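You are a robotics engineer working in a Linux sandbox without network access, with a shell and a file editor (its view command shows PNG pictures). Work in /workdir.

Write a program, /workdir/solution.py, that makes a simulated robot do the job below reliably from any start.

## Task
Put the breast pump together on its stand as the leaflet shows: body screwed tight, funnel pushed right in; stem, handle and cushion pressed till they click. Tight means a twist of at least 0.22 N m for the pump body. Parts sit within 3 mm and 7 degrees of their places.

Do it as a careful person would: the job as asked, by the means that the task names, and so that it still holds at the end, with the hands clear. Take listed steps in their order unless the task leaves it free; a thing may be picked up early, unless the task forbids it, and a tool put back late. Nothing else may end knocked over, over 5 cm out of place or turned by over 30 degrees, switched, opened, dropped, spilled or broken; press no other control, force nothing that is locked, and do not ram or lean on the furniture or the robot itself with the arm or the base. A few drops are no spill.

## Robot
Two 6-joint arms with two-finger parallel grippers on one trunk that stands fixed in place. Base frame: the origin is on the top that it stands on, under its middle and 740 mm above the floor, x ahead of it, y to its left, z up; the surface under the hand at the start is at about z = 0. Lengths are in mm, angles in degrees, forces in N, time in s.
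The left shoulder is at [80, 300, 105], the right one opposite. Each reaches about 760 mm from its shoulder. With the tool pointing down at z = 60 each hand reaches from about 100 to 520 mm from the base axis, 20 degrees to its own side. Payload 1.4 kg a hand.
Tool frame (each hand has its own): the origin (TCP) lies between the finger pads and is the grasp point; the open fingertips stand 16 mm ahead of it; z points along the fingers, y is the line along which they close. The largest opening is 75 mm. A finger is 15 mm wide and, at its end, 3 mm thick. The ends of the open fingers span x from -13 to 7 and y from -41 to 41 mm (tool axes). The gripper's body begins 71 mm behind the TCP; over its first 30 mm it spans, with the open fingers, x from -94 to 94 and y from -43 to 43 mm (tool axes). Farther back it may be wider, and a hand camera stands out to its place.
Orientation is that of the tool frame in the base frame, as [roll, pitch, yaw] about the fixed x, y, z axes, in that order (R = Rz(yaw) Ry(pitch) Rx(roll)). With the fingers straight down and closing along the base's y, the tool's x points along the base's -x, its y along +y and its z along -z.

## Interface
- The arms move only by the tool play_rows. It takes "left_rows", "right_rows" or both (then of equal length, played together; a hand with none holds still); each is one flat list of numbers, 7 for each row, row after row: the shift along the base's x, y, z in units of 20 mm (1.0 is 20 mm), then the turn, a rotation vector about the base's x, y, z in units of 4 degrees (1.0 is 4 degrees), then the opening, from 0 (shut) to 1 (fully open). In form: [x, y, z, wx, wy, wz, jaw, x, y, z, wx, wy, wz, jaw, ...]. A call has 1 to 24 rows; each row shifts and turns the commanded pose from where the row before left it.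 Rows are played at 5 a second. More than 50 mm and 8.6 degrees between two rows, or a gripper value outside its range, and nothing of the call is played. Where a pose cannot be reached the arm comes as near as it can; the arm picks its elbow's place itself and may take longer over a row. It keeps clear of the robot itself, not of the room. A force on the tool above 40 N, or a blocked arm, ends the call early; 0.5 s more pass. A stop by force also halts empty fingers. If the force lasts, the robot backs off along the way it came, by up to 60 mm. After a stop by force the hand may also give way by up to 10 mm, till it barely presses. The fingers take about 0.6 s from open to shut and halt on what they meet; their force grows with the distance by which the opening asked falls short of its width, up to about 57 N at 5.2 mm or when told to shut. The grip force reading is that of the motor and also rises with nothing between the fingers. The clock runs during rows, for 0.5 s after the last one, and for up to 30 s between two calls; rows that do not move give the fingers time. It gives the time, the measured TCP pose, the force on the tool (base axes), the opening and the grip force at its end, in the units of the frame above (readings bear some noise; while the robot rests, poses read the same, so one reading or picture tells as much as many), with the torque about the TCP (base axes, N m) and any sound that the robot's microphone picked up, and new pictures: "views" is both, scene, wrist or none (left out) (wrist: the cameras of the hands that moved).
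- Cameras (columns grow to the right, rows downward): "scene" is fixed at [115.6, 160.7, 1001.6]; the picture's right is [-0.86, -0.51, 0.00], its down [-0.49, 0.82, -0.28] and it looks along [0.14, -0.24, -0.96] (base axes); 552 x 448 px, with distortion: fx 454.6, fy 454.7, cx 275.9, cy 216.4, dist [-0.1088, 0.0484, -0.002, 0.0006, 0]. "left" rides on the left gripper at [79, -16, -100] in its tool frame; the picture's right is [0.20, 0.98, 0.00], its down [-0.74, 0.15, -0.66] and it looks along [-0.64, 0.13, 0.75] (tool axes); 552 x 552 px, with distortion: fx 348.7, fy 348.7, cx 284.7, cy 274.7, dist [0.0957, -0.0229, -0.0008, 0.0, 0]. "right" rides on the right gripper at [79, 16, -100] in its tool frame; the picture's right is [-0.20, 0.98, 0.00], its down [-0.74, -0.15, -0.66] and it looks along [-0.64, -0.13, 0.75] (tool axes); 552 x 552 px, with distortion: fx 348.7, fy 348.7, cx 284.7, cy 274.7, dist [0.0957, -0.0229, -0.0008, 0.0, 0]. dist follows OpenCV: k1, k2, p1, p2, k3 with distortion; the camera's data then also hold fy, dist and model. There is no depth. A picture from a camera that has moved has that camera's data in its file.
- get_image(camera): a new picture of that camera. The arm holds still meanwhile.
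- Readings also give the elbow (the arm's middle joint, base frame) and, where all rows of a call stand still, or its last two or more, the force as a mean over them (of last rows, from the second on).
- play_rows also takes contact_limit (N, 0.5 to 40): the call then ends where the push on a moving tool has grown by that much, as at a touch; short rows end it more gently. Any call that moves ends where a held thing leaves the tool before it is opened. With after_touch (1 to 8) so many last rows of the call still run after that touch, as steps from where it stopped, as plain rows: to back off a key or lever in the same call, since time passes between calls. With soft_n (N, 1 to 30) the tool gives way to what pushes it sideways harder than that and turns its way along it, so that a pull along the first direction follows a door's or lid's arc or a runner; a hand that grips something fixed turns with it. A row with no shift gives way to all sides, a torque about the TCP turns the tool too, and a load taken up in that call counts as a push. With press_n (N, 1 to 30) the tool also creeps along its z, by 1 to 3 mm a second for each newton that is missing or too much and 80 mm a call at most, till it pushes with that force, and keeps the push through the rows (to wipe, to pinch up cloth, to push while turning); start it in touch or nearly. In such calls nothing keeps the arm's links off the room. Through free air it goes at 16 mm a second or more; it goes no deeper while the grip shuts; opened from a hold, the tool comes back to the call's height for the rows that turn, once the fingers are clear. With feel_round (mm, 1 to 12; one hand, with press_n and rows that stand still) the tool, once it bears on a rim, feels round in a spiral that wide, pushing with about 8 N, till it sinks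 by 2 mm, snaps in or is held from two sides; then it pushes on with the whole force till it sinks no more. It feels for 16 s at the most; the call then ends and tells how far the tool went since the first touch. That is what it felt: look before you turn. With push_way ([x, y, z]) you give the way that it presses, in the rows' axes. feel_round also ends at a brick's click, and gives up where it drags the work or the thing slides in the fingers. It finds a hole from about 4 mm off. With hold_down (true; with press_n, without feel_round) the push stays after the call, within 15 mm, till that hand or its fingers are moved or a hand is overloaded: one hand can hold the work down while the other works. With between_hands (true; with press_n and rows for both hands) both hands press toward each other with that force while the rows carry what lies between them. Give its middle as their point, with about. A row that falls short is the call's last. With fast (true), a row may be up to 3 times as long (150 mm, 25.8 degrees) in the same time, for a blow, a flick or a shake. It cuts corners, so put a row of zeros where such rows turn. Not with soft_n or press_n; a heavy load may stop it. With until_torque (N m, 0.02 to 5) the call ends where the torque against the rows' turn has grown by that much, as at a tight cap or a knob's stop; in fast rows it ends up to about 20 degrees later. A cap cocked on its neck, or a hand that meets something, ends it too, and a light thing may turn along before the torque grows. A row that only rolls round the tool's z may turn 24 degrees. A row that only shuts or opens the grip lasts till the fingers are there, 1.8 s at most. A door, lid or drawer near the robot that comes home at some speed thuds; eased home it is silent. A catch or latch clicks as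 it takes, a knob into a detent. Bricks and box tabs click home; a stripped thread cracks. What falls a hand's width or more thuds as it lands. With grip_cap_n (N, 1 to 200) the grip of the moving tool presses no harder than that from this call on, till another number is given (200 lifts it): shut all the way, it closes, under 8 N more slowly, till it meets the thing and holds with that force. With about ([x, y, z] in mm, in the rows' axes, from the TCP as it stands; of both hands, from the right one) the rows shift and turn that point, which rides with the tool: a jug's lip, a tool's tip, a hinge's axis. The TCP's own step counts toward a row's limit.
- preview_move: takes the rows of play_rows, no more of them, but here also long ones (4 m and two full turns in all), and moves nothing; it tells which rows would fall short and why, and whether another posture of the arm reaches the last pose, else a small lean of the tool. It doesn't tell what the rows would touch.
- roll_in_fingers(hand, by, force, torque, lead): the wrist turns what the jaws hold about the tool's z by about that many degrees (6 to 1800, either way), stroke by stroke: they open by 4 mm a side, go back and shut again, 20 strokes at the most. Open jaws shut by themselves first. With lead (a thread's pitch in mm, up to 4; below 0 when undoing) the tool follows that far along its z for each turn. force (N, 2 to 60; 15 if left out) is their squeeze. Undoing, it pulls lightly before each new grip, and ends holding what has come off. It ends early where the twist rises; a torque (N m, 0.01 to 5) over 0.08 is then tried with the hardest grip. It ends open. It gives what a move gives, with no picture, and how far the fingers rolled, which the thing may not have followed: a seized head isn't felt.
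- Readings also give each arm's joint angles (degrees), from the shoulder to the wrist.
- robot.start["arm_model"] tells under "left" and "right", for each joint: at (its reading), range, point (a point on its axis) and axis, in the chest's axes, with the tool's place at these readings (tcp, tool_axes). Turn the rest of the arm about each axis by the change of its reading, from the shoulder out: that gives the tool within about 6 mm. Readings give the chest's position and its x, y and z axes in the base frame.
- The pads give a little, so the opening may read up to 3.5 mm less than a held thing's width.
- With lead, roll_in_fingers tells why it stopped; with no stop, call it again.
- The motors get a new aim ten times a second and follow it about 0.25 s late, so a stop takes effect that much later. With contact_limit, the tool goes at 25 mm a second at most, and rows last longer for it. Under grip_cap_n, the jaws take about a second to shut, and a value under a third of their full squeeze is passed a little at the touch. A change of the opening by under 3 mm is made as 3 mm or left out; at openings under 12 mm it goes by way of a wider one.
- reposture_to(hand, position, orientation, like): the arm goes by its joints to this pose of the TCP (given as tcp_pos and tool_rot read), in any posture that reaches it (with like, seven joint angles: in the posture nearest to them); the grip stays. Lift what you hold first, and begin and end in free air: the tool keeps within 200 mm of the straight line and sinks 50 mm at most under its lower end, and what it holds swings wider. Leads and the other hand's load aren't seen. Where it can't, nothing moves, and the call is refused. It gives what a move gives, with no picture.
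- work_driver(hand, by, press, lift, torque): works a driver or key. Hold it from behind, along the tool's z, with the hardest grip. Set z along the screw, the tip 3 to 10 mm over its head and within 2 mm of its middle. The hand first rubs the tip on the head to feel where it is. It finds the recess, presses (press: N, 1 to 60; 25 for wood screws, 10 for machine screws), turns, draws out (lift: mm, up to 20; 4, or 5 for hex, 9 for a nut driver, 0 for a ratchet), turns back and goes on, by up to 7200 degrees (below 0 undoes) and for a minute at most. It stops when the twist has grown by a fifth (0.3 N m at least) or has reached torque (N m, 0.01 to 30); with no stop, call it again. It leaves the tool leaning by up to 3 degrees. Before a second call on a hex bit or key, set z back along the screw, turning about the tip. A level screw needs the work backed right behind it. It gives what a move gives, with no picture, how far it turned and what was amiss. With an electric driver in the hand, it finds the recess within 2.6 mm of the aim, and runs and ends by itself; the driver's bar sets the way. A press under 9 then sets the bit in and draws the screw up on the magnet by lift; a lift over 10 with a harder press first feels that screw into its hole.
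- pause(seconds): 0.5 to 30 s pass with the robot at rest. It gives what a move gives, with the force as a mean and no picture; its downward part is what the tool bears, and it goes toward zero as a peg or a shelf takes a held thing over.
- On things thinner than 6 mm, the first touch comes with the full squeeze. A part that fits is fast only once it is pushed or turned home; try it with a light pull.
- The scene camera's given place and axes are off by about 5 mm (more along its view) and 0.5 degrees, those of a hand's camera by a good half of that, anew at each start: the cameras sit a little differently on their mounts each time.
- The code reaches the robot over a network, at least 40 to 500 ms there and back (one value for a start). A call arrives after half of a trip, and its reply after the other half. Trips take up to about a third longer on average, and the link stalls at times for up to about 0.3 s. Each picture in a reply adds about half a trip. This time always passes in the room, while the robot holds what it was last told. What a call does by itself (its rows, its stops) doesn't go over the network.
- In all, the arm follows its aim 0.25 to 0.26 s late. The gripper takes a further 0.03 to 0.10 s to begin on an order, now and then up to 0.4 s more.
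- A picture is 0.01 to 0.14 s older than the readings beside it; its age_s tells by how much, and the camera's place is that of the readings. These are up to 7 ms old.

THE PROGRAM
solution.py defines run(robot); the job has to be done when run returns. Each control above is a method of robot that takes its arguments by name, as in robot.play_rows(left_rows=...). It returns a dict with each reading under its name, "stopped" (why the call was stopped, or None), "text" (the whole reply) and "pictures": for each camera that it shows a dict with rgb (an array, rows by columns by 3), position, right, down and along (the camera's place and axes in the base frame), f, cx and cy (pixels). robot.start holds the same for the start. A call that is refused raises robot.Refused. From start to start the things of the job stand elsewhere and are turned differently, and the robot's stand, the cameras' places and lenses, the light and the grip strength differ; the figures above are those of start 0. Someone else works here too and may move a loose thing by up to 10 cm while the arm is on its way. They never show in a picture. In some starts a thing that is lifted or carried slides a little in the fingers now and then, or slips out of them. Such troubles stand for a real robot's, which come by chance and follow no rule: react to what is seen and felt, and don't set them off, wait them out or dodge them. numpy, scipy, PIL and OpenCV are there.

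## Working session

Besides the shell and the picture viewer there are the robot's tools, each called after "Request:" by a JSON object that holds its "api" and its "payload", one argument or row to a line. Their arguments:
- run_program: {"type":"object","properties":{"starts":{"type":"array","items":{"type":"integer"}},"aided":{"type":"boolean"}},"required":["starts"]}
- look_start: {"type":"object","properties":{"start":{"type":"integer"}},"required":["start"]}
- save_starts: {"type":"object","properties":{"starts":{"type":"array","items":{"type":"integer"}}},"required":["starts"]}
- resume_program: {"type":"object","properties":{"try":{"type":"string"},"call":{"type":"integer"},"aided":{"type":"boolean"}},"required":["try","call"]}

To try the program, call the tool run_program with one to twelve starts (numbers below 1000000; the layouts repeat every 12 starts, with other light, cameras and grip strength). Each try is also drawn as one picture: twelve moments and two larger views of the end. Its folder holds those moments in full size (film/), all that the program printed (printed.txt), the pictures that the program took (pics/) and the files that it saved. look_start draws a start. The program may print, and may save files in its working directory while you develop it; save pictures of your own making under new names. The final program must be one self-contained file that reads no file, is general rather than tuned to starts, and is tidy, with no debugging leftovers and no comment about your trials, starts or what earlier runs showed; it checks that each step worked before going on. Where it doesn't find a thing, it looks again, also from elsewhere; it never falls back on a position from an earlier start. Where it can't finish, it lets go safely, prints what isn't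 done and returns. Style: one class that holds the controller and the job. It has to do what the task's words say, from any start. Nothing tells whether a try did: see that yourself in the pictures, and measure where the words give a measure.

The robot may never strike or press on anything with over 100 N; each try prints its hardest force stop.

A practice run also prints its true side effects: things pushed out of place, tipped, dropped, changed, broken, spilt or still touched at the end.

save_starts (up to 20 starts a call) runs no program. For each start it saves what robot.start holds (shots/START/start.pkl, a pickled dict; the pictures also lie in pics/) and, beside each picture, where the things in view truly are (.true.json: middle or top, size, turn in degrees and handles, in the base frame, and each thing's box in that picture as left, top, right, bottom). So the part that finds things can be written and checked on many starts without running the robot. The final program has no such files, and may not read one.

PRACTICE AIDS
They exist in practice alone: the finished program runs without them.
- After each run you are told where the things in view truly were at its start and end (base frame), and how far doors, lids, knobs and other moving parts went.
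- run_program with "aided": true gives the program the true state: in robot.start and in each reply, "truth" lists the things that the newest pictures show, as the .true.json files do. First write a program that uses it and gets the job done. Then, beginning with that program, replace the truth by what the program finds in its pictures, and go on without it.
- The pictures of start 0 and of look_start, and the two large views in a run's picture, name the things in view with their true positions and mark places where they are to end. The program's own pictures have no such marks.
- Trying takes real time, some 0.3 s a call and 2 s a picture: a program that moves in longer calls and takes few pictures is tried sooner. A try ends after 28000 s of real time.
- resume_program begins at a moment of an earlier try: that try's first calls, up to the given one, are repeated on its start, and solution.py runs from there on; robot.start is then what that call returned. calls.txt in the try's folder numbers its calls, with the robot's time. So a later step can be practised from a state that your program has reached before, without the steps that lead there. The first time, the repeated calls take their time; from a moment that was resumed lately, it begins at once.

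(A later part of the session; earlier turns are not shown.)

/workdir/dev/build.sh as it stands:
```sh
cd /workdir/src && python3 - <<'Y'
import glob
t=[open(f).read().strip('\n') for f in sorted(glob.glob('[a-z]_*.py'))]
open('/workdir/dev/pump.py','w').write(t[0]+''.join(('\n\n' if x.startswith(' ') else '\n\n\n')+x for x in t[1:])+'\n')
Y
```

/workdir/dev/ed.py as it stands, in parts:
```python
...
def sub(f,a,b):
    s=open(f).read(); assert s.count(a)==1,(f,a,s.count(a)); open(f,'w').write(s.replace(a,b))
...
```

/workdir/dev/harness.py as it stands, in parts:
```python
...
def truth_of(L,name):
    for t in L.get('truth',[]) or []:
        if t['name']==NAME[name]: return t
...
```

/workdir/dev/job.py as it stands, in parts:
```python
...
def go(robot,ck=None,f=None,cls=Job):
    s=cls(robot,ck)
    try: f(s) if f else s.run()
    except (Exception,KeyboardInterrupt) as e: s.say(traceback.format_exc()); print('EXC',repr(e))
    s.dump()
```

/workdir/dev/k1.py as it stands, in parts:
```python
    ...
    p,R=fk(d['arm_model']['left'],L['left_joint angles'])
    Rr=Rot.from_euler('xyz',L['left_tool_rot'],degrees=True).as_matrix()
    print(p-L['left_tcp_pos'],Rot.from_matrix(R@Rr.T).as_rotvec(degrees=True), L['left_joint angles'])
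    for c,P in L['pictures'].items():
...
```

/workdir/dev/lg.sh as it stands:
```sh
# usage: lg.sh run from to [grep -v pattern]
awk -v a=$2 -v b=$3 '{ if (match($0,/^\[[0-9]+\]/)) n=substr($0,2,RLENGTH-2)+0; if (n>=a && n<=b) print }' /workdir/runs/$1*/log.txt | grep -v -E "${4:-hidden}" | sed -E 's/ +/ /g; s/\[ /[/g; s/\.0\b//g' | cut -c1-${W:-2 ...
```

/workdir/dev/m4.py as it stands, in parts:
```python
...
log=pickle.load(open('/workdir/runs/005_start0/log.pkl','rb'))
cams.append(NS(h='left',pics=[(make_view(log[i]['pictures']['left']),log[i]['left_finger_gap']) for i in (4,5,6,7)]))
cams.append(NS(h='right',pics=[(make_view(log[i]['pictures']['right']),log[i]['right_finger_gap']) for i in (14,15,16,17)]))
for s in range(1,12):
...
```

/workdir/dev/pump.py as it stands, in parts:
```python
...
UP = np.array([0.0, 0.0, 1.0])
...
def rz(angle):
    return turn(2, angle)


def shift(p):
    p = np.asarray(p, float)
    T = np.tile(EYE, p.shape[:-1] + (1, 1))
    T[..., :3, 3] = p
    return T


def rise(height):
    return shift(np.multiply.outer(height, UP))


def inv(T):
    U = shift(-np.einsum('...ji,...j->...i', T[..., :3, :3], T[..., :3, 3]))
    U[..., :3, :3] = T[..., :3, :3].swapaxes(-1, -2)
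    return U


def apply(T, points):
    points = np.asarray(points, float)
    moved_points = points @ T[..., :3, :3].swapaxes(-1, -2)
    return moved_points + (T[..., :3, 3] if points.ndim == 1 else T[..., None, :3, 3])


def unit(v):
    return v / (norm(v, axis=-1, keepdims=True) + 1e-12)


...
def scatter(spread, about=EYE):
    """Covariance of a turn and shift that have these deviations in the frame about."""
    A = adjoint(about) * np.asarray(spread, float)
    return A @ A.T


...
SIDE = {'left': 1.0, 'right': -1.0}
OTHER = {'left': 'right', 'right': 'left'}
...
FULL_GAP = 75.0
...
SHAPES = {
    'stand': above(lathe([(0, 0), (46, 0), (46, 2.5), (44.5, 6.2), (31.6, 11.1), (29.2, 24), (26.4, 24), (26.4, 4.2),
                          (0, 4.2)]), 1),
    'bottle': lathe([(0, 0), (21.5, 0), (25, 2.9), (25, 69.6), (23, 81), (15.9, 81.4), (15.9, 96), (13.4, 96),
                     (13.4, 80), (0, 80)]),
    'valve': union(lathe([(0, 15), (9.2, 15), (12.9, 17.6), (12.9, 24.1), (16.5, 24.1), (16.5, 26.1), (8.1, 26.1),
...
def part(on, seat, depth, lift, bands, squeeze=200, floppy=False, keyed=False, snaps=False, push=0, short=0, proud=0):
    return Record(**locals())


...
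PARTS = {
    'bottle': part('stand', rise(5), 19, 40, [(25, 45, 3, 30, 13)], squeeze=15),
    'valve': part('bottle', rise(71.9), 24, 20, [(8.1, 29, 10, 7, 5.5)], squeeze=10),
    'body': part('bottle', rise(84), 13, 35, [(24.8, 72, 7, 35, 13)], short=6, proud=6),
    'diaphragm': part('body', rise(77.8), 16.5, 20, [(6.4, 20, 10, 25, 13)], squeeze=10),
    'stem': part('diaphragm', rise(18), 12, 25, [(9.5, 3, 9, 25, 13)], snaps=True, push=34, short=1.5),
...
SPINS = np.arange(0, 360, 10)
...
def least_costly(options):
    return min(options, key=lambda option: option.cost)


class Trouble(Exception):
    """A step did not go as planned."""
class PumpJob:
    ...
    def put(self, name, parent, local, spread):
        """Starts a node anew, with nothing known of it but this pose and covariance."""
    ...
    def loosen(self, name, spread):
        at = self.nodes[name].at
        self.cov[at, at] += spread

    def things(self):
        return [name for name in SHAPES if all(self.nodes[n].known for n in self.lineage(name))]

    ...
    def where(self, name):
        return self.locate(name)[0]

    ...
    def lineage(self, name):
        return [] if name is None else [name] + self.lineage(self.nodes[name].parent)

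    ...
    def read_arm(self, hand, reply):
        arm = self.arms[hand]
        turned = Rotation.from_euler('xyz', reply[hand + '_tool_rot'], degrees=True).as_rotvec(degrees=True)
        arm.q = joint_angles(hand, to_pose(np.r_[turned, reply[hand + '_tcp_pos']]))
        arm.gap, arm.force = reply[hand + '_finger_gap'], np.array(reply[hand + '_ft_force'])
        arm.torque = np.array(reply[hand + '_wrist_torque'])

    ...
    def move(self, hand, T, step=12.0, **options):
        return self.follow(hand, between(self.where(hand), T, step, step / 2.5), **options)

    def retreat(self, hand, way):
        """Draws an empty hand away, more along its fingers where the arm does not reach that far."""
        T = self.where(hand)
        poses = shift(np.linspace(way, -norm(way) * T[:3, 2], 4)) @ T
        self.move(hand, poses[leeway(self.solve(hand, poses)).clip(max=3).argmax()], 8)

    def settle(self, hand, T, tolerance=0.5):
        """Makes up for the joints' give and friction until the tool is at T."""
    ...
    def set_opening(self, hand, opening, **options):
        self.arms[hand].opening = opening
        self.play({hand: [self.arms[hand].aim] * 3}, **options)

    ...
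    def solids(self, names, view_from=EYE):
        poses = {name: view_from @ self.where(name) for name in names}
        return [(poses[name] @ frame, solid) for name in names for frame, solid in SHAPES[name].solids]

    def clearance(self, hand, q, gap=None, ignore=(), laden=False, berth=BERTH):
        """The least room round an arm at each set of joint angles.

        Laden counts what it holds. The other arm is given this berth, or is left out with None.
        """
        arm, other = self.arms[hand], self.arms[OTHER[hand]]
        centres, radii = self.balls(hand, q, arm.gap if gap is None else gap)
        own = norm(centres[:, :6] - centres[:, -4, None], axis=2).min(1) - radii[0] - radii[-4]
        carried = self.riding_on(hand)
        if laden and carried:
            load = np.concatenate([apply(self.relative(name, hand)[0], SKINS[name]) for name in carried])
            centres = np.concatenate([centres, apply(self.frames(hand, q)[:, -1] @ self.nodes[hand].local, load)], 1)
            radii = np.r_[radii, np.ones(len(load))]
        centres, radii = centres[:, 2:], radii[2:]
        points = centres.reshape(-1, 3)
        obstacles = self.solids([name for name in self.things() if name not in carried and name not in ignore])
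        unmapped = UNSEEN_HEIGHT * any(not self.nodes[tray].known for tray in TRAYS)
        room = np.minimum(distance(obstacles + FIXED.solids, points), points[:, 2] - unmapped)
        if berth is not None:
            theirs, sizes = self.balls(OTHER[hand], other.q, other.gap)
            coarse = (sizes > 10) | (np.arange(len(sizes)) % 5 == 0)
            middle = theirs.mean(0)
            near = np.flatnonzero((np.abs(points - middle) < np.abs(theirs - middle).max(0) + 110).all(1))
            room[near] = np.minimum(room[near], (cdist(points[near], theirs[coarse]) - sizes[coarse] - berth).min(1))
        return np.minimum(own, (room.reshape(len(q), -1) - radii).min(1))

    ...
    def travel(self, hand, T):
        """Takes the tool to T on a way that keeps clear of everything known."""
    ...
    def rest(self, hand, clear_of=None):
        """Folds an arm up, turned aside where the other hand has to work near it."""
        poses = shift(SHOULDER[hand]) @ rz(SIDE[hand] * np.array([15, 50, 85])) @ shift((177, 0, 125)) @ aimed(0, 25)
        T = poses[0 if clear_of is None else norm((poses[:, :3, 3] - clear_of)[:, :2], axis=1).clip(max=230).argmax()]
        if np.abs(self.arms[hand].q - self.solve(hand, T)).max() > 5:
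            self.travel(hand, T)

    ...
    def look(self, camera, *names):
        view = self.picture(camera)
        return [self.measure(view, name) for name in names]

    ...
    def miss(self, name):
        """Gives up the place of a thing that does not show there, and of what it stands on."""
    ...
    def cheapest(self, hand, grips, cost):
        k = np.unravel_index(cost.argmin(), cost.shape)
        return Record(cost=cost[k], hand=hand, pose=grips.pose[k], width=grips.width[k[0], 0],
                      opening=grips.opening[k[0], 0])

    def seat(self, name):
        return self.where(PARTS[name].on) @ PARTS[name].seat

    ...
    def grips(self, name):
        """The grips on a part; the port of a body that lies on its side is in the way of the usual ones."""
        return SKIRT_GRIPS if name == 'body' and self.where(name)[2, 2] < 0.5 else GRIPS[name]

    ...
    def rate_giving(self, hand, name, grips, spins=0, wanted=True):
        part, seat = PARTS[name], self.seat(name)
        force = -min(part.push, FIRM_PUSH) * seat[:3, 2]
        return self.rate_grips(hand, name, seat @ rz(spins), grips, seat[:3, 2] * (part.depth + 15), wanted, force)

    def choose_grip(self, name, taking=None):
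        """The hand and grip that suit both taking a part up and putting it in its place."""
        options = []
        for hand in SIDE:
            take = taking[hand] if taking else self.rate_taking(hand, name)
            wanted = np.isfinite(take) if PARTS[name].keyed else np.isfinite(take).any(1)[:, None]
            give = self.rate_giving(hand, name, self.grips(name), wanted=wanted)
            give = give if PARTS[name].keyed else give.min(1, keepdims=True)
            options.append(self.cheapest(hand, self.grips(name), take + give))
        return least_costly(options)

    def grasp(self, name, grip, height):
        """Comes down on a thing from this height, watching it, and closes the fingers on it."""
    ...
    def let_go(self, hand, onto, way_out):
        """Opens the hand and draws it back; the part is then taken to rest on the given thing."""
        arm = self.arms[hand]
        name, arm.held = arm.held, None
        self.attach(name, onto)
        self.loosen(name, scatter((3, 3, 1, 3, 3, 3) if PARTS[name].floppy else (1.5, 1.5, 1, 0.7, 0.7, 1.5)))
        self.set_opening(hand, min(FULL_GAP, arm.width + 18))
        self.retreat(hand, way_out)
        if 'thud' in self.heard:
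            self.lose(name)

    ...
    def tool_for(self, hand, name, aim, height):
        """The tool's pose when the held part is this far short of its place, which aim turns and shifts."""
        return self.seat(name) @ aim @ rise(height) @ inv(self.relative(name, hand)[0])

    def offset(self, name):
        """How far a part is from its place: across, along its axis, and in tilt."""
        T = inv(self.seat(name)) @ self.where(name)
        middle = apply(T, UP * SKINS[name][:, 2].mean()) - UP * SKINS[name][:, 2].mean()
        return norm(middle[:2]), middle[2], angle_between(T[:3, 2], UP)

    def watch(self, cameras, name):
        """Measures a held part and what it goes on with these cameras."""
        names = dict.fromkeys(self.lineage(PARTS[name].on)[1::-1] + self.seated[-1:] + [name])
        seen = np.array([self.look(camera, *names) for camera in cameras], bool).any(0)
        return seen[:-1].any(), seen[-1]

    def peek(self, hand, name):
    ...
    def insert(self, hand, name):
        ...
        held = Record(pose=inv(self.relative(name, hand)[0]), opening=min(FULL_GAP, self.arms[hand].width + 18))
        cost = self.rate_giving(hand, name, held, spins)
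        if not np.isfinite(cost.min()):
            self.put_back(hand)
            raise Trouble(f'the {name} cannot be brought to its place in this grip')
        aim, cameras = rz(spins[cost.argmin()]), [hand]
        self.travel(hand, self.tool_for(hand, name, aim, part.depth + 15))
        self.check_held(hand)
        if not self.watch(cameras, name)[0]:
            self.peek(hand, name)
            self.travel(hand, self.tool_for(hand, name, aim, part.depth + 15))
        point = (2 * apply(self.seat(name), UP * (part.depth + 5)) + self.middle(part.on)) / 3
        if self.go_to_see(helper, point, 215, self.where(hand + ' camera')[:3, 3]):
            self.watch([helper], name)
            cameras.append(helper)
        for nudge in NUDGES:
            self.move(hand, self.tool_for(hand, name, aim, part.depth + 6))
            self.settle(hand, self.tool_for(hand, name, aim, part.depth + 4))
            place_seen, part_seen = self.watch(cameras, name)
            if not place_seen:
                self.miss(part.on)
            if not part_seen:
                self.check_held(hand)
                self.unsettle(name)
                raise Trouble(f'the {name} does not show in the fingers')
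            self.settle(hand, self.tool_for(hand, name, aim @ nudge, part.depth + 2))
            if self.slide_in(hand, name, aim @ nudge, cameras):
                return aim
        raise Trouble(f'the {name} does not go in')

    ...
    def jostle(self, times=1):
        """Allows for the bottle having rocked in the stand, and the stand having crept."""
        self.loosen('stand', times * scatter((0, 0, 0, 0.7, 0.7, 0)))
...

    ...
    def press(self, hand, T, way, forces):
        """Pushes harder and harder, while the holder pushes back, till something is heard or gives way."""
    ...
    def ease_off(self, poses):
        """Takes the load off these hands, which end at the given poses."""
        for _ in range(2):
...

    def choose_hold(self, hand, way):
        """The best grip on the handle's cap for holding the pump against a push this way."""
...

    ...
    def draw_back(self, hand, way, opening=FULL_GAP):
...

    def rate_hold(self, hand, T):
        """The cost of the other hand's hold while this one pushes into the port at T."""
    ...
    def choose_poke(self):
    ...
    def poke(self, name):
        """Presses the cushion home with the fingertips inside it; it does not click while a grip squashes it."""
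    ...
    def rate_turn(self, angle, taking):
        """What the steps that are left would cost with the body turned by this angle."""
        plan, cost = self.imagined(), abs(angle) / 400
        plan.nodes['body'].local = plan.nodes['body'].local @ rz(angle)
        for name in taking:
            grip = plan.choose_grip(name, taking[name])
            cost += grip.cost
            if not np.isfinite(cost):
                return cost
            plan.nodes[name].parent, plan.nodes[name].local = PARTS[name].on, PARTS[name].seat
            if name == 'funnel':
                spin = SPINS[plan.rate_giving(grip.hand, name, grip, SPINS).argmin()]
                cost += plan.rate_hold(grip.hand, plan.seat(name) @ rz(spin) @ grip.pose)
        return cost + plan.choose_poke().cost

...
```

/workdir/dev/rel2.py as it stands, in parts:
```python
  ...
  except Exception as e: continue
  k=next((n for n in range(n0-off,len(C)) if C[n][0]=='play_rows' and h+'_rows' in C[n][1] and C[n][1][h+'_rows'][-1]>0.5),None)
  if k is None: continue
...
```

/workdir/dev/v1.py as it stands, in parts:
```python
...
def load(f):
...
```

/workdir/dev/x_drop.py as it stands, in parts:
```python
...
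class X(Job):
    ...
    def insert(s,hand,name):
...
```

```bash
cd /workdir && for r in 062 063 064; do echo == $r; cat runs/${r}_start102/solution.py; done; cat dev/x_wedge.py; grep -E "TRUE|F " runs/064_start102/log.txt | cut -c1-120 | head -24
```

```text
== 062
import sys; sys.path.insert(0,'/workdir/dev')
from x_wedge import *
def run(robot): go(robot, ck='/workdir/runs/061_start102/ck585.pkl', f=f, cls=X)
== 063
import sys; sys.path.insert(0,'/workdir/dev')
from x_wedge import *
def run(robot): go(robot, ck='/workdir/runs/061_start102/ck585.pkl', f=f, cls=X)
== 064
import sys; sys.path.insert(0,'/workdir/dev')
from x_wedge import *
def run(robot): go(robot, ck='/workdir/runs/061_start102/ck585.pkl', f=f, cls=X)
from job import *
def prep(s):
    for h,a in s.arms.items():
        s.read_arm(h,s.robot.start); a.aim=a.q; a.trim=np.zeros(6); a.opening=a.gap; a.held=None
    s.put('cushion','funnel',PARTS['cushion'].seat,scatter((3,3,1,3,3,3))); s.jostle(2); s.loosen('funnel',scatter((2,2,0,.5,.5,.5)))
class X(Job):
    def press(self, hand, T, way, forces):
        holder, held_at = self.holder, self.where(self.holder)
        up=unit(UP-way*way[2]); side=np.cross(way,up); s=self
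        for force,u,v in PLAN:
            paths = {hand: [self.bearing(hand, shift(u*up+v*side)@T, way, force)] * 2}
            q = self.solve(holder, shift(0.3 * force * brace(way)) @ held_at)
            paths[holder] = [q + self.arms[holder].trim + joint_give(holder, q, force * brace(way))] * 2
            ok=Dev.play(self,paths); off=(s.where(hand)-T)[:3,3]; M=np.array([way,up,side]); s.say('F',force,u,v,'off',M@off,'F',M@s.arms[hand].force,'H',M@(s.where(holder)-held_at)[:3,3])
            if force>=16: s.show('cushion','funnel')
            if not ok or self.heard: break
def f(s):
    prep(s); s.heard=''; s.poke('cushion'); s.draw_back(s.holder,30*UP); s.holder=None; s.show('cushion','funnel')
PLAN=[(4,0,0),(4,0,0),(8,0,0),(12,0,0),(16,0,0),(20,0,0),(20,3,0),(20,6,0),(20,9,0),(20,3,0),(20,-3,0),(20,-6,0),(20,-9,0),(20,0,0),(20,0,6),(20,0,-6),(24,0,0),(28,0,0),(30,0,0),(32,0,0)]
[603] F 4 0 0 off [-0.8 -0.6  1.6] F [ 2.3 -0.5  0.3] H [-1.3 -0.9  1.2]
[604] F 4 0 0 off [-1.1 -0.3  1.5] F [ 1.9 -0.9  1.5] H [-1.3 -0.9  1.2]
[605] F 8 0 0 off [-0.8  0.4  2.6] F [ 0.3 -0.9 -0.3] H [-1.7 -1.8  1.1]
[606] F 12 0 0 off [0.1 0.6 3.7] F [-2.   0.8 -0.4] H [-3.2 -2.9  1.8]
[607] F 16 0 0 off [1.2 0.4 5.2] F [-4.6 -0.2 -0.5] H [-4.7 -4.1  2.6]
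[608]    TRUE cushion [274.0, 287.0, 180.0] t48 y12 | funnel [286.0, 261.0, 165.0] t55 y9 |
[609] F 20 0 0 off [2.2 0.9 4.9] F [-11.6  -0.7   0.1] H [-5.2 -4.9  2.7]
[610]    TRUE cushion [274.0, 287.0, 180.0] t48 y12 | funnel [286.0, 261.0, 165.0] t55 y9 |
[611] F 20 3 0 off [3.3 2.6 4.4] F [-7.9 -1.4  0.6] H [-4.5 -4.4  2.6]
[612]    TRUE cushion [275.0, 286.0, 181.0] t47 y12 | funnel [287.0, 260.0, 165.0] t54 y8 |
[613] F 20 6 0 off [4.3 4.1 3.7] F [-14.8  -1.5  -0.7] H [-3.7 -4.3  2.2]
[614]    TRUE cushion [276.0, 285.0, 182.0] t46 y12 | funnel [287.0, 259.0, 165.0] t54 y8 |
[615] F 20 9 0 off [4.3 4.8 3.5] F [-11.   -3.    1.7] H [-3.5 -4.3  2.2]
[616]    TRUE cushion [276.0, 285.0, 182.0] t46 y11 | funnel [288.0, 259.0, 165.0] t53 y8 |
[617] F 20 3 0 off [4.4 3.4 3.9] F [-11.8   1.4  -0.2] H [-3.5 -4.3  2.3]
[618]    TRUE cushion [276.0, 285.0, 181.0] t47 y12 | funnel [288.0, 259.0, 165.0] t54 y8 |
[619] F 20 -3 0 off [4.6 1.7 3.5] F [-12.3   2.9  -0.3] H [-3.5 -4.3  2.3]
[620]    TRUE cushion [276.0, 285.0, 180.0] t48 y12 | funnel [288.0, 259.0, 165.0] t55 y9 |
[621] F 20 -6 0 off [4.8 1.2 3.4] F [-12.4   3.4   1.2] H [-3.5 -4.3  2.4]
[622]    TRUE cushion [277.0, 285.0, 180.0] t49 y12 | funnel [288.0, 259.0, 165.0] t55 y9 |
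[623] F 20 -9 0 off [5.2 0.8 3.7] F [-15.4   3.1  -0.4] H [-3.4 -4.3  2.3]
[624]    TRUE cushion [277.0, 285.0, 180.0] t50 y13 | funnel [287.0, 259.0, 164.0] t56 y9 |
[625] F 20 0 0 off [5.8 4.  3.2] F [-15.9  -0.4   0.2] H [-3.  -3.9  2.5]
[626]    TRUE cushion [278.0, 284.0, 181.0] t48 y12 | funnel [288.0, 258.0, 165.0] t54 y8 |
```

```bash
cd /workdir && python3 - <<'E'
import sys,pickle; sys.path.insert(0,'dev')
from harness import *
for r in ('062','063','064'):
    C=pickle.load(open(f'runs/{r}_start102/calls.pkl','rb')); log=open(f'runs/{r}_start102/log.txt').read()
    print(r,len(C),log[:400].replace('\n',' | ')[:300])
    for n,(c,a,L) in enumerate(C[:34]):
        if c=='play_rows' and n%4==0:
            print('  ',n,L['left_tcp_pos'],L['left_tool_rot'],L['left_finger_gap'],L['right_finger_gap'])
E
sed -n 1,5p runs/062_start102/calls.txt; tail -3 runs/062_start102/calls.txt
```

```text
062 51 [590]     left  funnel q0.47 s0.47 sur3 [-1.1  1.5 -1.1 -3.9  0.2  1.7] d169 r-2.5 e[ 1.9 -1.5 -0.7] t58 | [590]     left  funnel q0.45 s0.49 sur2 [-1.   1.7 -1.2 -4.4  0.2  2.1] d169 r-3.0 e[ 1.9 -1.5 -0.7] t58 | [590]     left  funnel q0.39 s0.34 sur1 [ 0.9 -3.1  2.3  4.4  2.  -0.2] d169 r1.8 e[ 1
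   4 [261.2, 310.7, 205.4] [-124.5, 11.6, -139.5] 32.8 74.9
   8 [261.1, 306.6, 198.5] [-123.9, 11.5, -141.0] 32.8 74.9
   12 [261.1, 306.6, 198.5] [-123.9, 11.5, -141.0] 32.8 74.9
   16 [261.1, 306.5, 198.5] [-123.9, 11.5, -141.0] 32.8 49.0
   32 [264.6, 298.2, 194.0] [-123.7, 11.1, -141.1] 32.8 49.0
063 49 [590]     left  funnel q0.46 s0.47 sur3 [-0.9  1.6 -1.2 -4.1  0.4  1.8] d169 r-2.6 e[ 1.9 -1.5 -0.7] t58 | [590]     left  funnel q0.44 s0.49 sur2 [-0.9  1.7 -1.2 -4.4  0.3  2. ] d169 r-2.9 e[ 1.9 -1.5 -0.7] t58 | [590]     left  funnel q0.41 s0.34 sur1 [ 1.1 -3.   2.6  4.6  2.2 -0.7] d169 r2.3 e[ 1
   4 [261.2, 310.7, 205.4] [-124.5, 11.6, -139.5] 32.8 74.9
   8 [260.8, 306.8, 198.4] [-124.0, 11.5, -141.0] 32.8 74.9
   16 [260.8, 306.7, 198.4] [-123.9, 11.5, -141.0] 32.8 49.0
   32 [262.8, 301.5, 195.4] [-123.8, 11.2, -141.6] 32.8 49.0
064 60 [590]     left  funnel q0.46 s0.47 sur3 [-0.9  1.6 -1.2 -4.1  0.4  1.8] d169 r-2.6 e[ 1.9 -1.5 -0.7] t58 | [590]     left  funnel q0.44 s0.49 sur2 [-0.9  1.7 -1.2 -4.3  0.3  2. ] d169 r-2.9 e[ 1.9 -1.5 -0.7] t58 | [590]     left  funnel q0.40 s0.34 sur1 [ 1.1 -2.9  2.3  4.5  2.2 -0.6] d169 r2.2 e[ 1
   4 [261.2, 310.7, 205.4] [-124.5, 11.6, -139.5] 32.8 74.9
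   8 [260.9, 307.0, 198.8] [-124.3, 11.7, -141.0] 32.8 74.9
   12 [260.9, 307.0, 198.8] [-124.3, 11.7, -141.0] 32.8 74.9
   16 [260.9, 306.9, 198.8] [-124.3, 11.7, -141.0] 32.8 49.0
   20 [261.6, 296.8, 193.3] [-124.1, 10.7, -141.4] 32.8 49.0
   24 [260.5, 293.4, 192.0] [-124.2, 9.9, -141.4] 32.4 49.0
   28 [262.8, 290.5, 193.6] [-124.8, 10.8, -141.6] 32.4 49.0
   32 [262.6, 290.7, 192.9] [-124.3, 10.6, -141.4] 32.4 49.0
1 0.5 s get_image
2 9.8 s play_rows
3 14.4 s play_rows
4 19.9 s play_rows
5 21.5 s play_rows
674 1046.8 s play_rows
675 1048.4 s play_rows
676 1048.5 s get_image
```

```bash
cd /workdir && cp -r src dev/src_066 && cat dev/ed.py && python3 - <<'E'
import sys; sys.path.insert(0,'dev')
from ed import *
# 1a: the pump stays an obstacle
sub(e,"""        obstacles = self.solids([name for name in self.things() if name not in carried and name not in ignore])
""","""        standing = {*self.things(), *(name for name in SHAPES if 'stand' in self.lineage(name))}
        obstacles = self.solids(standing - {*carried, *ignore})
""")
# 1b: hidden place
sub(g,"""        \"\"\"Measures a held part and what it goes on with these cameras.\"\"\"
        names = dict.fromkeys(self.lineage(PARTS[name].on)[1::-1] + self.seated[-1:] + [name])
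        seen = np.array([self.look(camera, *names) for camera in cameras], bool).any(0)
        return seen[:-1].any(), seen[-1]
""","""        \"\"\"Measures what a held part goes on, and the part, with these cameras; gives the sightings of each.\"\"\"
        names = dict.fromkeys(self.lineage(PARTS[name].on)[1::-1] + self.seated[-1:] + [name])
        sightings = np.array([self.look(camera, *names) for camera in cameras])
        return sightings[:, :-1].ravel(), sightings[:, -1]
""")
sub(g,"        if not self.watch(cameras, name)[0]:\n","        if not any(self.watch(cameras, name)[0]):\n")
sub(g,"""            if not place_seen:
                self.miss(part.on)
            if not part_seen:
""","""            if all(seen is None for seen in place_seen):
                self.shunned.append(self.tool_for(hand, name, aim, 0))
                raise Trouble(f'the place for the {name} is hidden')
            if not any(place_seen):
                self.miss(part.on)
            if not any(part_seen):
""")
# 1c: the funnel's grip has to leave the other hand a hold
sub(g,"""            options.append(self.cheapest(hand, self.grips(name), take + give))
        return least_costly(options)
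""","""            grip = self.cheapest(hand, self.grips(name), take + give)
            if name == 'funnel' and np.isfinite(grip.cost):
                spin = SPINS[self.rate_giving(hand, name, grip, SPINS).argmin()]
                grip.cost += self.rate_hold(hand, self.seat(name) @ rz(spin) @ grip.pose)
            options.append(grip)
        return least_costly(options)
""")
sub(g,"""            grip = plan.choose_grip(name, taking[name])
            cost += grip.cost
""","""            cost += plan.choose_grip(name, taking[name]).cost
""")
sub(g,"""            if name == 'funnel':
                spin = SPINS[plan.rate_giving(grip.hand, name, grip, SPINS).argmin()]
                cost += plan.rate_hold(grip.hand, plan.seat(name) @ rz(spin) @ grip.pose)
""","")
# 2: the fingers have to come open
sub(g,"""        self.set_opening(hand, min(FULL_GAP, arm.width + 18))
        self.retreat(hand, way_out)
""","""        for opening in min(FULL_GAP, arm.width + 18) - np.array([0, 4, 0, 4]):
            # Fingers that have halted on something only go on when another opening is asked.
            self.set_opening(hand, opening)
            if arm.gap > arm.width + 4:
                break
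            self.retreat(hand, 2 * unit(way_out))
        self.retreat(hand, way_out)
""")
E
sh dev/build.sh; awk 'length>120' dev/pump.py; cat > dev/x_wedge.py <<'E'
from job import *
def prep(s):
    for h,a in s.arms.items():
        s.read_arm(h,s.robot.start); a.aim=a.q; a.trim=np.zeros(6); a.opening=a.gap; a.held=None
    s.put('cushion','funnel',PARTS['cushion'].seat,scatter((3,3,1,3,3,3))); s.jostle(2); s.loosen('funnel',scatter((2,2,0,.5,.5,.5)))
def rel(s,tag,hand=None):
    c,f=truth_of(s.last,'cushion'),truth_of(s.last,'funnel'); R=s.seat('cushion')[:3,:3]; ax=R[:,2]; dn=-unit(UP-ax*ax[2]); M=np.array([ax,dn,np.cross(ax,dn)])
    print(tag,M@(np.array(c['centre'],float)-f['centre']),c['tilt'],f['tilt'],*([M@s.arms[hand].force,M@(apply(s.where(hand),(1,0,15.5))-s.seat('cushion')[:3,3])] if hand else []),s.heard)
def f(s,ANG=35,FS=(4,4,6,8,10,12),RAD=27):
    prep(s); s.heard=''; name='cushion'
    grip=s.choose_poke(); hand=grip.hand; s.rest(OTHER[hand])
    s.set_opening(hand,0,grip_cap_n=200); s.travel(hand,s.seat(name)@rise(32)@grip.pose)
    s.look(hand,'funnel',name); rel(s,'start'); T=inv(s.seat(name))@s.where(name); print('offset',np.array(s.offset(name)),T[:3,2],hand,(s.seat(name)@grip.pose)[:3,1])
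    side=-unit(T[:3,2]*(1,1,0)); seat=s.seat(name); print('side',seat[:3,:3]@side)
    local=-unit(UP*np.cos(np.radians(ANG))+side*np.sin(np.radians(ANG))); way=seat[:3,:3]@local
    tip=apply(T,RAD*side+29*UP); P=lambda back: s.seat(name)@shift(tip-back*local)@shift(-apply(grip.pose,(1,0,15.5)))@grip.pose
    s.settle(hand,P(8),0.8)
    s.grasp('handle',s.choose_hold(OTHER[hand],-seat[:3,2]),30); s.holder=OTHER[hand]; rel(s,'held',hand)
    s.move(hand,P(0),2); rel(s,'touch',hand); poses={h:s.where(h) for h in SIDE}
    for F in FS:
        s.press(hand,poses[hand],way,[F]); rel(s,f'F{F}',hand)
    s.ease_off(poses); s.retreat(hand,12*seat[:3,2]); rel(s,'off',hand)
    s.draw_back(s.holder,30*UP); s.holder=None; rel(s,'free')
    if not s.clicked: s.poke(name); rel(s,'poked')
E
cat > solution.py <<'E'
import sys; sys.path.insert(0,'/workdir/dev')
from x_wedge import *
def run(robot): go(robot, ck='/workdir/runs/066_start22/ck509.pkl', f=f)
E
```

```text
c,d,e,f,g=['/workdir/src/'+x for x in('c_things.py','d_pictures.py','e_core.py','f_search.py','g_job.py')]
def sub(f,a,b):
    s=open(f).read(); assert s.count(a)==1,(f,a,s.count(a)); open(f,'w').write(s.replace(a,b))
def span(f,a,b,new):
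    s=open(f).read(); i=s.index(a); j=s.index(b,i+1) if b else len(s); open(f,'w').write(s[:i]+new+s[j:])
```

Request:
{"api": "resume_program", "payload": {
  "try": "066_start22",
  "call": 553,
  "aided": true
}}

```text
start 22: the program ran to its end; ended at 1110 s after 43 calls; force stops 0; side effects: pump handle is still touched; picture: runs/067_start22/film.png
truly, at the start (base frame, mm): pump stand middle [397.0, 180.0, 12.0], turned 132.0 degrees; milk collecting bottle middle [394.0, 379.0, 52.0], turned -91.0 degrees; duckbill valve middle [311.0, 335.0, 17.0], turned 177.0 degrees; pump diaphragm middle [206.0, -13.0, 15.0], turned 102.0 degrees; pump funnel middle [355.0, -68.0, 39.0], turned -90.0 degrees; pump body middle [386.0, 485.0, 51.0], turned -91.0 degrees; pull stem middle [278.0, -125.0, 21.0], turned -90.0 degrees; pump handle middle [418.0, -140.0, 56.0], turned -90.0 degrees; funnel cushion middle [342.0, -170.0, 19.0], turned -90.0 degrees; grey drying tray middle [340.0, 440.0, 16.0], turned -91.0 degrees; blue drying tray middle [350.0, -120.0, 53.0], turned -90.0 degrees; yellow whale t-shirt middle [604.0, -247.0, 33.0], its own corners (two of the hem, then the upper outer ends) [[692.0, -212.0, 13.0], [610.0, -207.0, 2.0], [527.0, -179.0, 4.0], [639.0, -339.0, 1.0]], the middle of its top edge [523.0, -285.0, 6.0], 21% lying open; breast pump leaflet middle [636.0, 131.0, 133.0], turned -88.0 degrees; folded blue t-shirt middle [594.0, 544.0, 30.0], turned 91.0 degrees; folded grey t-shirt middle [598.0, 551.0, 10.0], turned 89.0 degrees
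truly, at the end (base frame, mm): pump stand middle [388.0, 177.0, 12.0], turned 130.0 degrees; milk collecting bottle middle [388.0, 177.0, 53.0], turned 153.0 degrees; pump funnel middle [360.0, 133.0, 164.0], turned -67.0 degrees; pump body middle [382.0, 168.0, 136.0], turned 59.0 degrees; pull stem middle [388.0, 178.0, 201.0], turned -72.0 degrees; pump handle middle [400.0, 196.0, 145.0], turned 58.0 degrees; funnel cushion middle [403.0, 93.0, 15.0], turned -90.0 degrees; breast pump leaflet middle [636.0, 131.0, 133.0], turned -88.0 degrees; blue drying tray middle [350.0, -121.0, 53.0], turned -90.0 degrees; grey drying tray middle [340.0, 440.0, 16.0], turned -91.0 degrees; folded blue t-shirt middle [594.0, 544.0, 30.0], turned 91.0 degrees
start [34.2  5.4 -0.3] 51 58 
offset [2.8 1.1 4.5] [-0.1  0.1  1. ] right [-0.8  0.6  0. ]
side [-0.3 -0.5 -0.8]
held [34.1  5.7  3.4] 50 57 [-0.6 -1.   0.8] [42.3 36.7 -0.4] 
touch [32.2  4.5  3.1] 51 57 [2.  2.5 0.4] [33.9 28.6 -0.6] 
F4 [33.2  3.9  2.2] 52 58 [-0.1 -0.6  1.2] [36.1 21.2 -1.4] 
F4 [32.3  3.3  0.3] 55 58 [ 1.9  2.2 -0.2] [34.  20.1 -1.3] 
F6 [32.3  3.3  0.3] 54 58 [ 2.   1.  -0.1] [32.6 14.7 -2.6] 
F8 [32.8  3.6 -0.5] 55 59 [2.4 2.2 0.5] [29.4  7.2 -2.2] 
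F10 [32.3  4.5 -0.5] 54 58 [2.3 2.1 0.1] [24.8 -0.1 -2.5] 
F12 [32.  -5.3  0.5] 55 51 [3.  0.3 0.1] [19.3 -7.6 -1.7] 
off [-76.6 113.6  37.7] 66 56 [-2.1 -2.2  0.6] [48.9 24.7 -0.2] thud
free [-75.  129.   58.9] 0 58 thud
trouble: the cushion has got away
EXC Trouble('the cushion has got away')
```

```bash
cd /workdir && cat >> dev/x_wedge.py <<'E'
def pat(s,hold=False,RAD=28):
    prep(s); s.heard=''; name='cushion'
    grip=s.choose_poke(); hand=grip.hand; s.rest(OTHER[hand])
    s.set_opening(hand,0,grip_cap_n=200); s.travel(hand,s.seat(name)@rise(32)@grip.pose)
    s.look(hand,'funnel',name); rel(s,'start'); T=inv(s.seat(name))@s.where(name); print('offset',np.array(s.offset(name)),T[:3,2],hand)
    side=unit((s.seat(name)[:3,:3].T@-UP)*(1,1,0))
    P=lambda h: s.seat(name)@shift(RAD*side+h*UP-apply(grip.pose,(1,0,15.5)))@grip.pose
    s.settle(hand,P(44),0.8); rel(s,'ready',hand)
    if hold: s.grasp('handle',s.choose_hold(OTHER[hand],-s.seat(name)[:3,2]),30); s.holder=OTHER[hand]; rel(s,'held',hand)
    for h in (36,32,29,26,23,26,29,32,36):
        s.move(hand,P(h),2); rel(s,f'h{h}',hand)
    s.move(hand,P(44),4); rel(s,'off',hand)
    if hold: s.draw_back(s.holder,30*UP); s.holder=None; rel(s,'free')
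    if not s.clicked: s.poke(name); rel(s,'poked'); s.draw_back(s.holder,30*UP); s.holder=None
E
sed -i 's/f=f)/f=pat)/' solution.py
```

```text
(no output)
```

Request:
{"api": "resume_program", "payload": {
  "try": "066_start22",
  "call": 553,
  "aided": true
}}

```text
start 22: the program ran to its end; ended at 1111 s after 48 calls; force stops 0; side effects: none; picture: runs/068_start22/film.png
truly, at the start (base frame, mm): pump stand middle [397.0, 180.0, 12.0], turned 132.0 degrees; milk collecting bottle middle [394.0, 379.0, 52.0], turned -91.0 degrees; duckbill valve middle [311.0, 335.0, 17.0], turned 177.0 degrees; pump diaphragm middle [206.0, -13.0, 15.0], turned 102.0 degrees; pump funnel middle [355.0, -68.0, 39.0], turned -90.0 degrees; pump body middle [386.0, 485.0, 51.0], turned -91.0 degrees; pull stem middle [278.0, -125.0, 21.0], turned -90.0 degrees; pump handle middle [418.0, -140.0, 56.0], turned -90.0 degrees; funnel cushion middle [342.0, -170.0, 19.0], turned -90.0 degrees; grey drying tray middle [340.0, 440.0, 16.0], turned -91.0 degrees; blue drying tray middle [350.0, -120.0, 53.0], turned -90.0 degrees; yellow whale t-shirt middle [604.0, -247.0, 33.0], its own corners (two of the hem, then the upper outer ends) [[692.0, -212.0, 13.0], [610.0, -207.0, 2.0], [527.0, -179.0, 4.0], [639.0, -339.0, 1.0]], the middle of its top edge [523.0, -285.0, 6.0], 21% lying open; breast pump leaflet middle [636.0, 131.0, 133.0], turned -88.0 degrees; folded blue t-shirt middle [594.0, 544.0, 30.0], turned 91.0 degrees; folded grey t-shirt middle [598.0, 551.0, 10.0], turned 89.0 degrees
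truly, at the end (base frame, mm): pump stand middle [399.0, 182.0, 12.0], turned 131.0 degrees; milk collecting bottle middle [399.0, 182.0, 53.0], turned 148.0 degrees; pump funnel middle [367.0, 140.0, 164.0], turned -72.0 degrees; pump body middle [392.0, 174.0, 136.0], turned 53.0 degrees; pull stem middle [398.0, 182.0, 202.0], turned -78.0 degrees; pump handle middle [412.0, 199.0, 145.0], turned 52.0 degrees; funnel cushion middle [352.0, 120.0, 180.0], turned -54.0 degrees; breast pump leaflet middle [636.0, 131.0, 133.0], turned -88.0 degrees; blue drying tray middle [350.0, -121.0, 53.0], turned -90.0 degrees; grey drying tray middle [340.0, 440.0, 16.0], turned -91.0 degrees; folded blue t-shirt middle [594.0, 544.0, 30.0], turned 91.0 degrees
start [34.1  5.7 -0.5] 51 58 
offset [2.6 1.1 5.4] [-0.1  0.1  1. ] right
ready [34.1  5.7 -0.5] 51 58 [-1.   0.9  0.2] [44.1 28.4  0.1] 
h36 [34.1  5.7 -0.5] 51 58 [ 1.5  2.  -0.1] [37.3 27.8 -0.7] 
h32 [34.1  5.7 -0.5] 51 58 [ 1.2  2.1 -0.1] [33.3 27.2 -0.2] 
h29 [32.3  4.5 -0.7] 52 58 [ 0.2 -0.1  0.9] [30.3 27.5 -0. ] 
h26 [31.   1.3 -0.2] 58 58 [2.8 0.1 0.4] [27.3 27.7 -0.3] 
h23 [32.1  0.8 -1. ] 63 58 [ 2.1  2.1 -0.6] [23.9 28.1  0.4] 
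h26 [31.   1.3 -0.2] 58 58 [-2.6 -2.2  0. ] [26.2 26.8  0.9] 
h29 [31.   1.3 -0.2] 58 58 [-2.2 -1.3 -0.6] [29.6 25.8  0.6] 
h32 [31.   1.3 -0.2] 58 58 [-1.6 -0.6 -0.2] [32.2 25.2  1. ] 
h36 [31.   1.3 -0.2] 58 58 [-1.2 -1.1  0.2] [37.8 25.2 -0.5] 
off [31.   1.3 -0.2] 58 58 [-2.1 -2.6 -0.1] [44.2 25.5  0.2] 
poked [29.2  0.2 -0.3] 56 56 snap
```

```bash
cd /workdir && sed -i 's/for h in (36,32,29,26,23,26,29,32,36)/for h in (32,28,25,28,32)/' dev/x_wedge.py && W=120 sh dev/lg.sh 061_start102 617 640 | cut -c1-130 | head -12
```

```text
[631] left funnel q0.47 s0.32 sur10 [-1.7 0.1 -0.1 0.3 0.6 0.7] d169 r0.4 e[2. -2.4 -0.6] t58
[631] left funnel q0.49 s0.33 sur3 [-1.6 0.7 -0.1 -0.7 1.3 0.3] d169 r0.6 e[2. -2.4 -0.6] t58
[631] left funnel q0.47 s0.43 sur0 [0.5 -0.1 -0. -2.1 2.8 4.2] d169 r-3.6 e[2. -2.4 -0.6] t58
[631] left cushion q0.57 s0.92 sur10 [5. -1.9 -0.4 -3.4 5. 5.5] d154 r-4.8 e[3.9 -8.3 1.9] t51
[632] GRASP handle right cost 0.9 lean 63 
[635] right handle q0.50 s0.55 sur13 [1.2 0.1 0.2 2.3 -0.7 1.6] d118 r-2.6 e[1.9 -1.6 -1.6] t0
[639] right handle q0.46 s0.60 sur16 [-0.9 0.3 0.6 3. -0. -0.4] d121 r-2.8 e[1.9 -1.6 -1.5] t0
[639] right handle q0.46 s0.60 sur11 [-1. 0.3 0.6 3.2 -0.1 -0.5] d121 r-3 e[1.9 -1.6 -1.5] t0
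[639] right handle q0.47 s0.61 sur0 [-1.1 0.3 0.5 3.7 -0.1 -0.6] d121 r-3.5 e[1.9 -1.6 -1.5] t0
```

Request:
{"api": "resume_program", "payload": {
  "try": "066_start22",
  "call": 582,
  "aided": true
}}

```text
start 22: the program ran to its end; ended at 1151 s after 40 calls; force stops 0; side effects: none; picture: runs/069_start22/film.png
truly, at the start (base frame, mm): pump stand middle [397.0, 180.0, 12.0], turned 132.0 degrees; milk collecting bottle middle [394.0, 379.0, 52.0], turned -91.0 degrees; duckbill valve middle [311.0, 335.0, 17.0], turned 177.0 degrees; pump diaphragm middle [206.0, -13.0, 15.0], turned 102.0 degrees; pump funnel middle [355.0, -68.0, 39.0], turned -90.0 degrees; pump body middle [386.0, 485.0, 51.0], turned -91.0 degrees; pull stem middle [278.0, -125.0, 21.0], turned -90.0 degrees; pump handle middle [418.0, -140.0, 56.0], turned -90.0 degrees; funnel cushion middle [342.0, -170.0, 19.0], turned -90.0 degrees; grey drying tray middle [340.0, 440.0, 16.0], turned -91.0 degrees; blue drying tray middle [350.0, -120.0, 53.0], turned -90.0 degrees; yellow whale t-shirt middle [604.0, -247.0, 33.0], its own corners (two of the hem, then the upper outer ends) [[692.0, -212.0, 13.0], [610.0, -207.0, 2.0], [527.0, -179.0, 4.0], [639.0, -339.0, 1.0]], the middle of its top edge [523.0, -285.0, 6.0], 21% lying open; breast pump leaflet middle [636.0, 131.0, 133.0], turned -88.0 degrees; folded blue t-shirt middle [594.0, 544.0, 30.0], turned 91.0 degrees; folded grey t-shirt middle [598.0, 551.0, 10.0], turned 89.0 degrees
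truly, at the end (base frame, mm): pump stand middle [398.0, 181.0, 12.0], turned 131.0 degrees; milk collecting bottle middle [398.0, 182.0, 53.0], turned 152.0 degrees; pump funnel middle [370.0, 138.0, 164.0], turned -65.0 degrees; pump body middle [392.0, 173.0, 136.0], turned 57.0 degrees; pull stem middle [397.0, 182.0, 202.0], turned -75.0 degrees; pump handle middle [410.0, 200.0, 145.0], turned 56.0 degrees; funnel cushion middle [356.0, 116.0, 180.0], turned -42.0 degrees; breast pump leaflet middle [636.0, 131.0, 133.0], turned -88.0 degrees; blue drying tray middle [350.0, -121.0, 53.0], turned -90.0 degrees; grey drying tray middle [340.0, 440.0, 16.0], turned -91.0 degrees; folded blue t-shirt middle [594.0, 544.0, 30.0], turned 91.0 degrees
start [31.3  3.9  0.4] 52 58 
offset [ 2.1 -0.2  5. ] [-0.1  0.   1. ] right
ready [31.3  3.9  0.4] 52 58 [ 0.6 -0.2  0.6] [44.  26.9  0.4] 
h32 [31.3  3.9  0.4] 52 58 [1.1 1.2 0.4] [32.9 27.6  0. ] 
h28 [31.9  3.1  0.4] 55 58 [2.3 2.1 0.6] [28.  28.7 -0.8] 
h25 [32.8  0.1 -0.1] 61 58 [1.1 1.  0.7] [24.7 28.7 -0.4] 
h28 [30.6  1.   0.2] 58 58 [ 0.1  1.5 -0.5] [28.  27.4 -0.8] 
h32 [30.6  1.   0.2] 58 58 [-1.5 -0.3 -0.2] [31.9 26.6  0.6] 
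off [30.6  1.   0.2] 58 58 [-1.9 -1.6  0.5] [43.4 25.6  0.6] 
poked [29.9  0.6 -0.2] 58 58 snap
```

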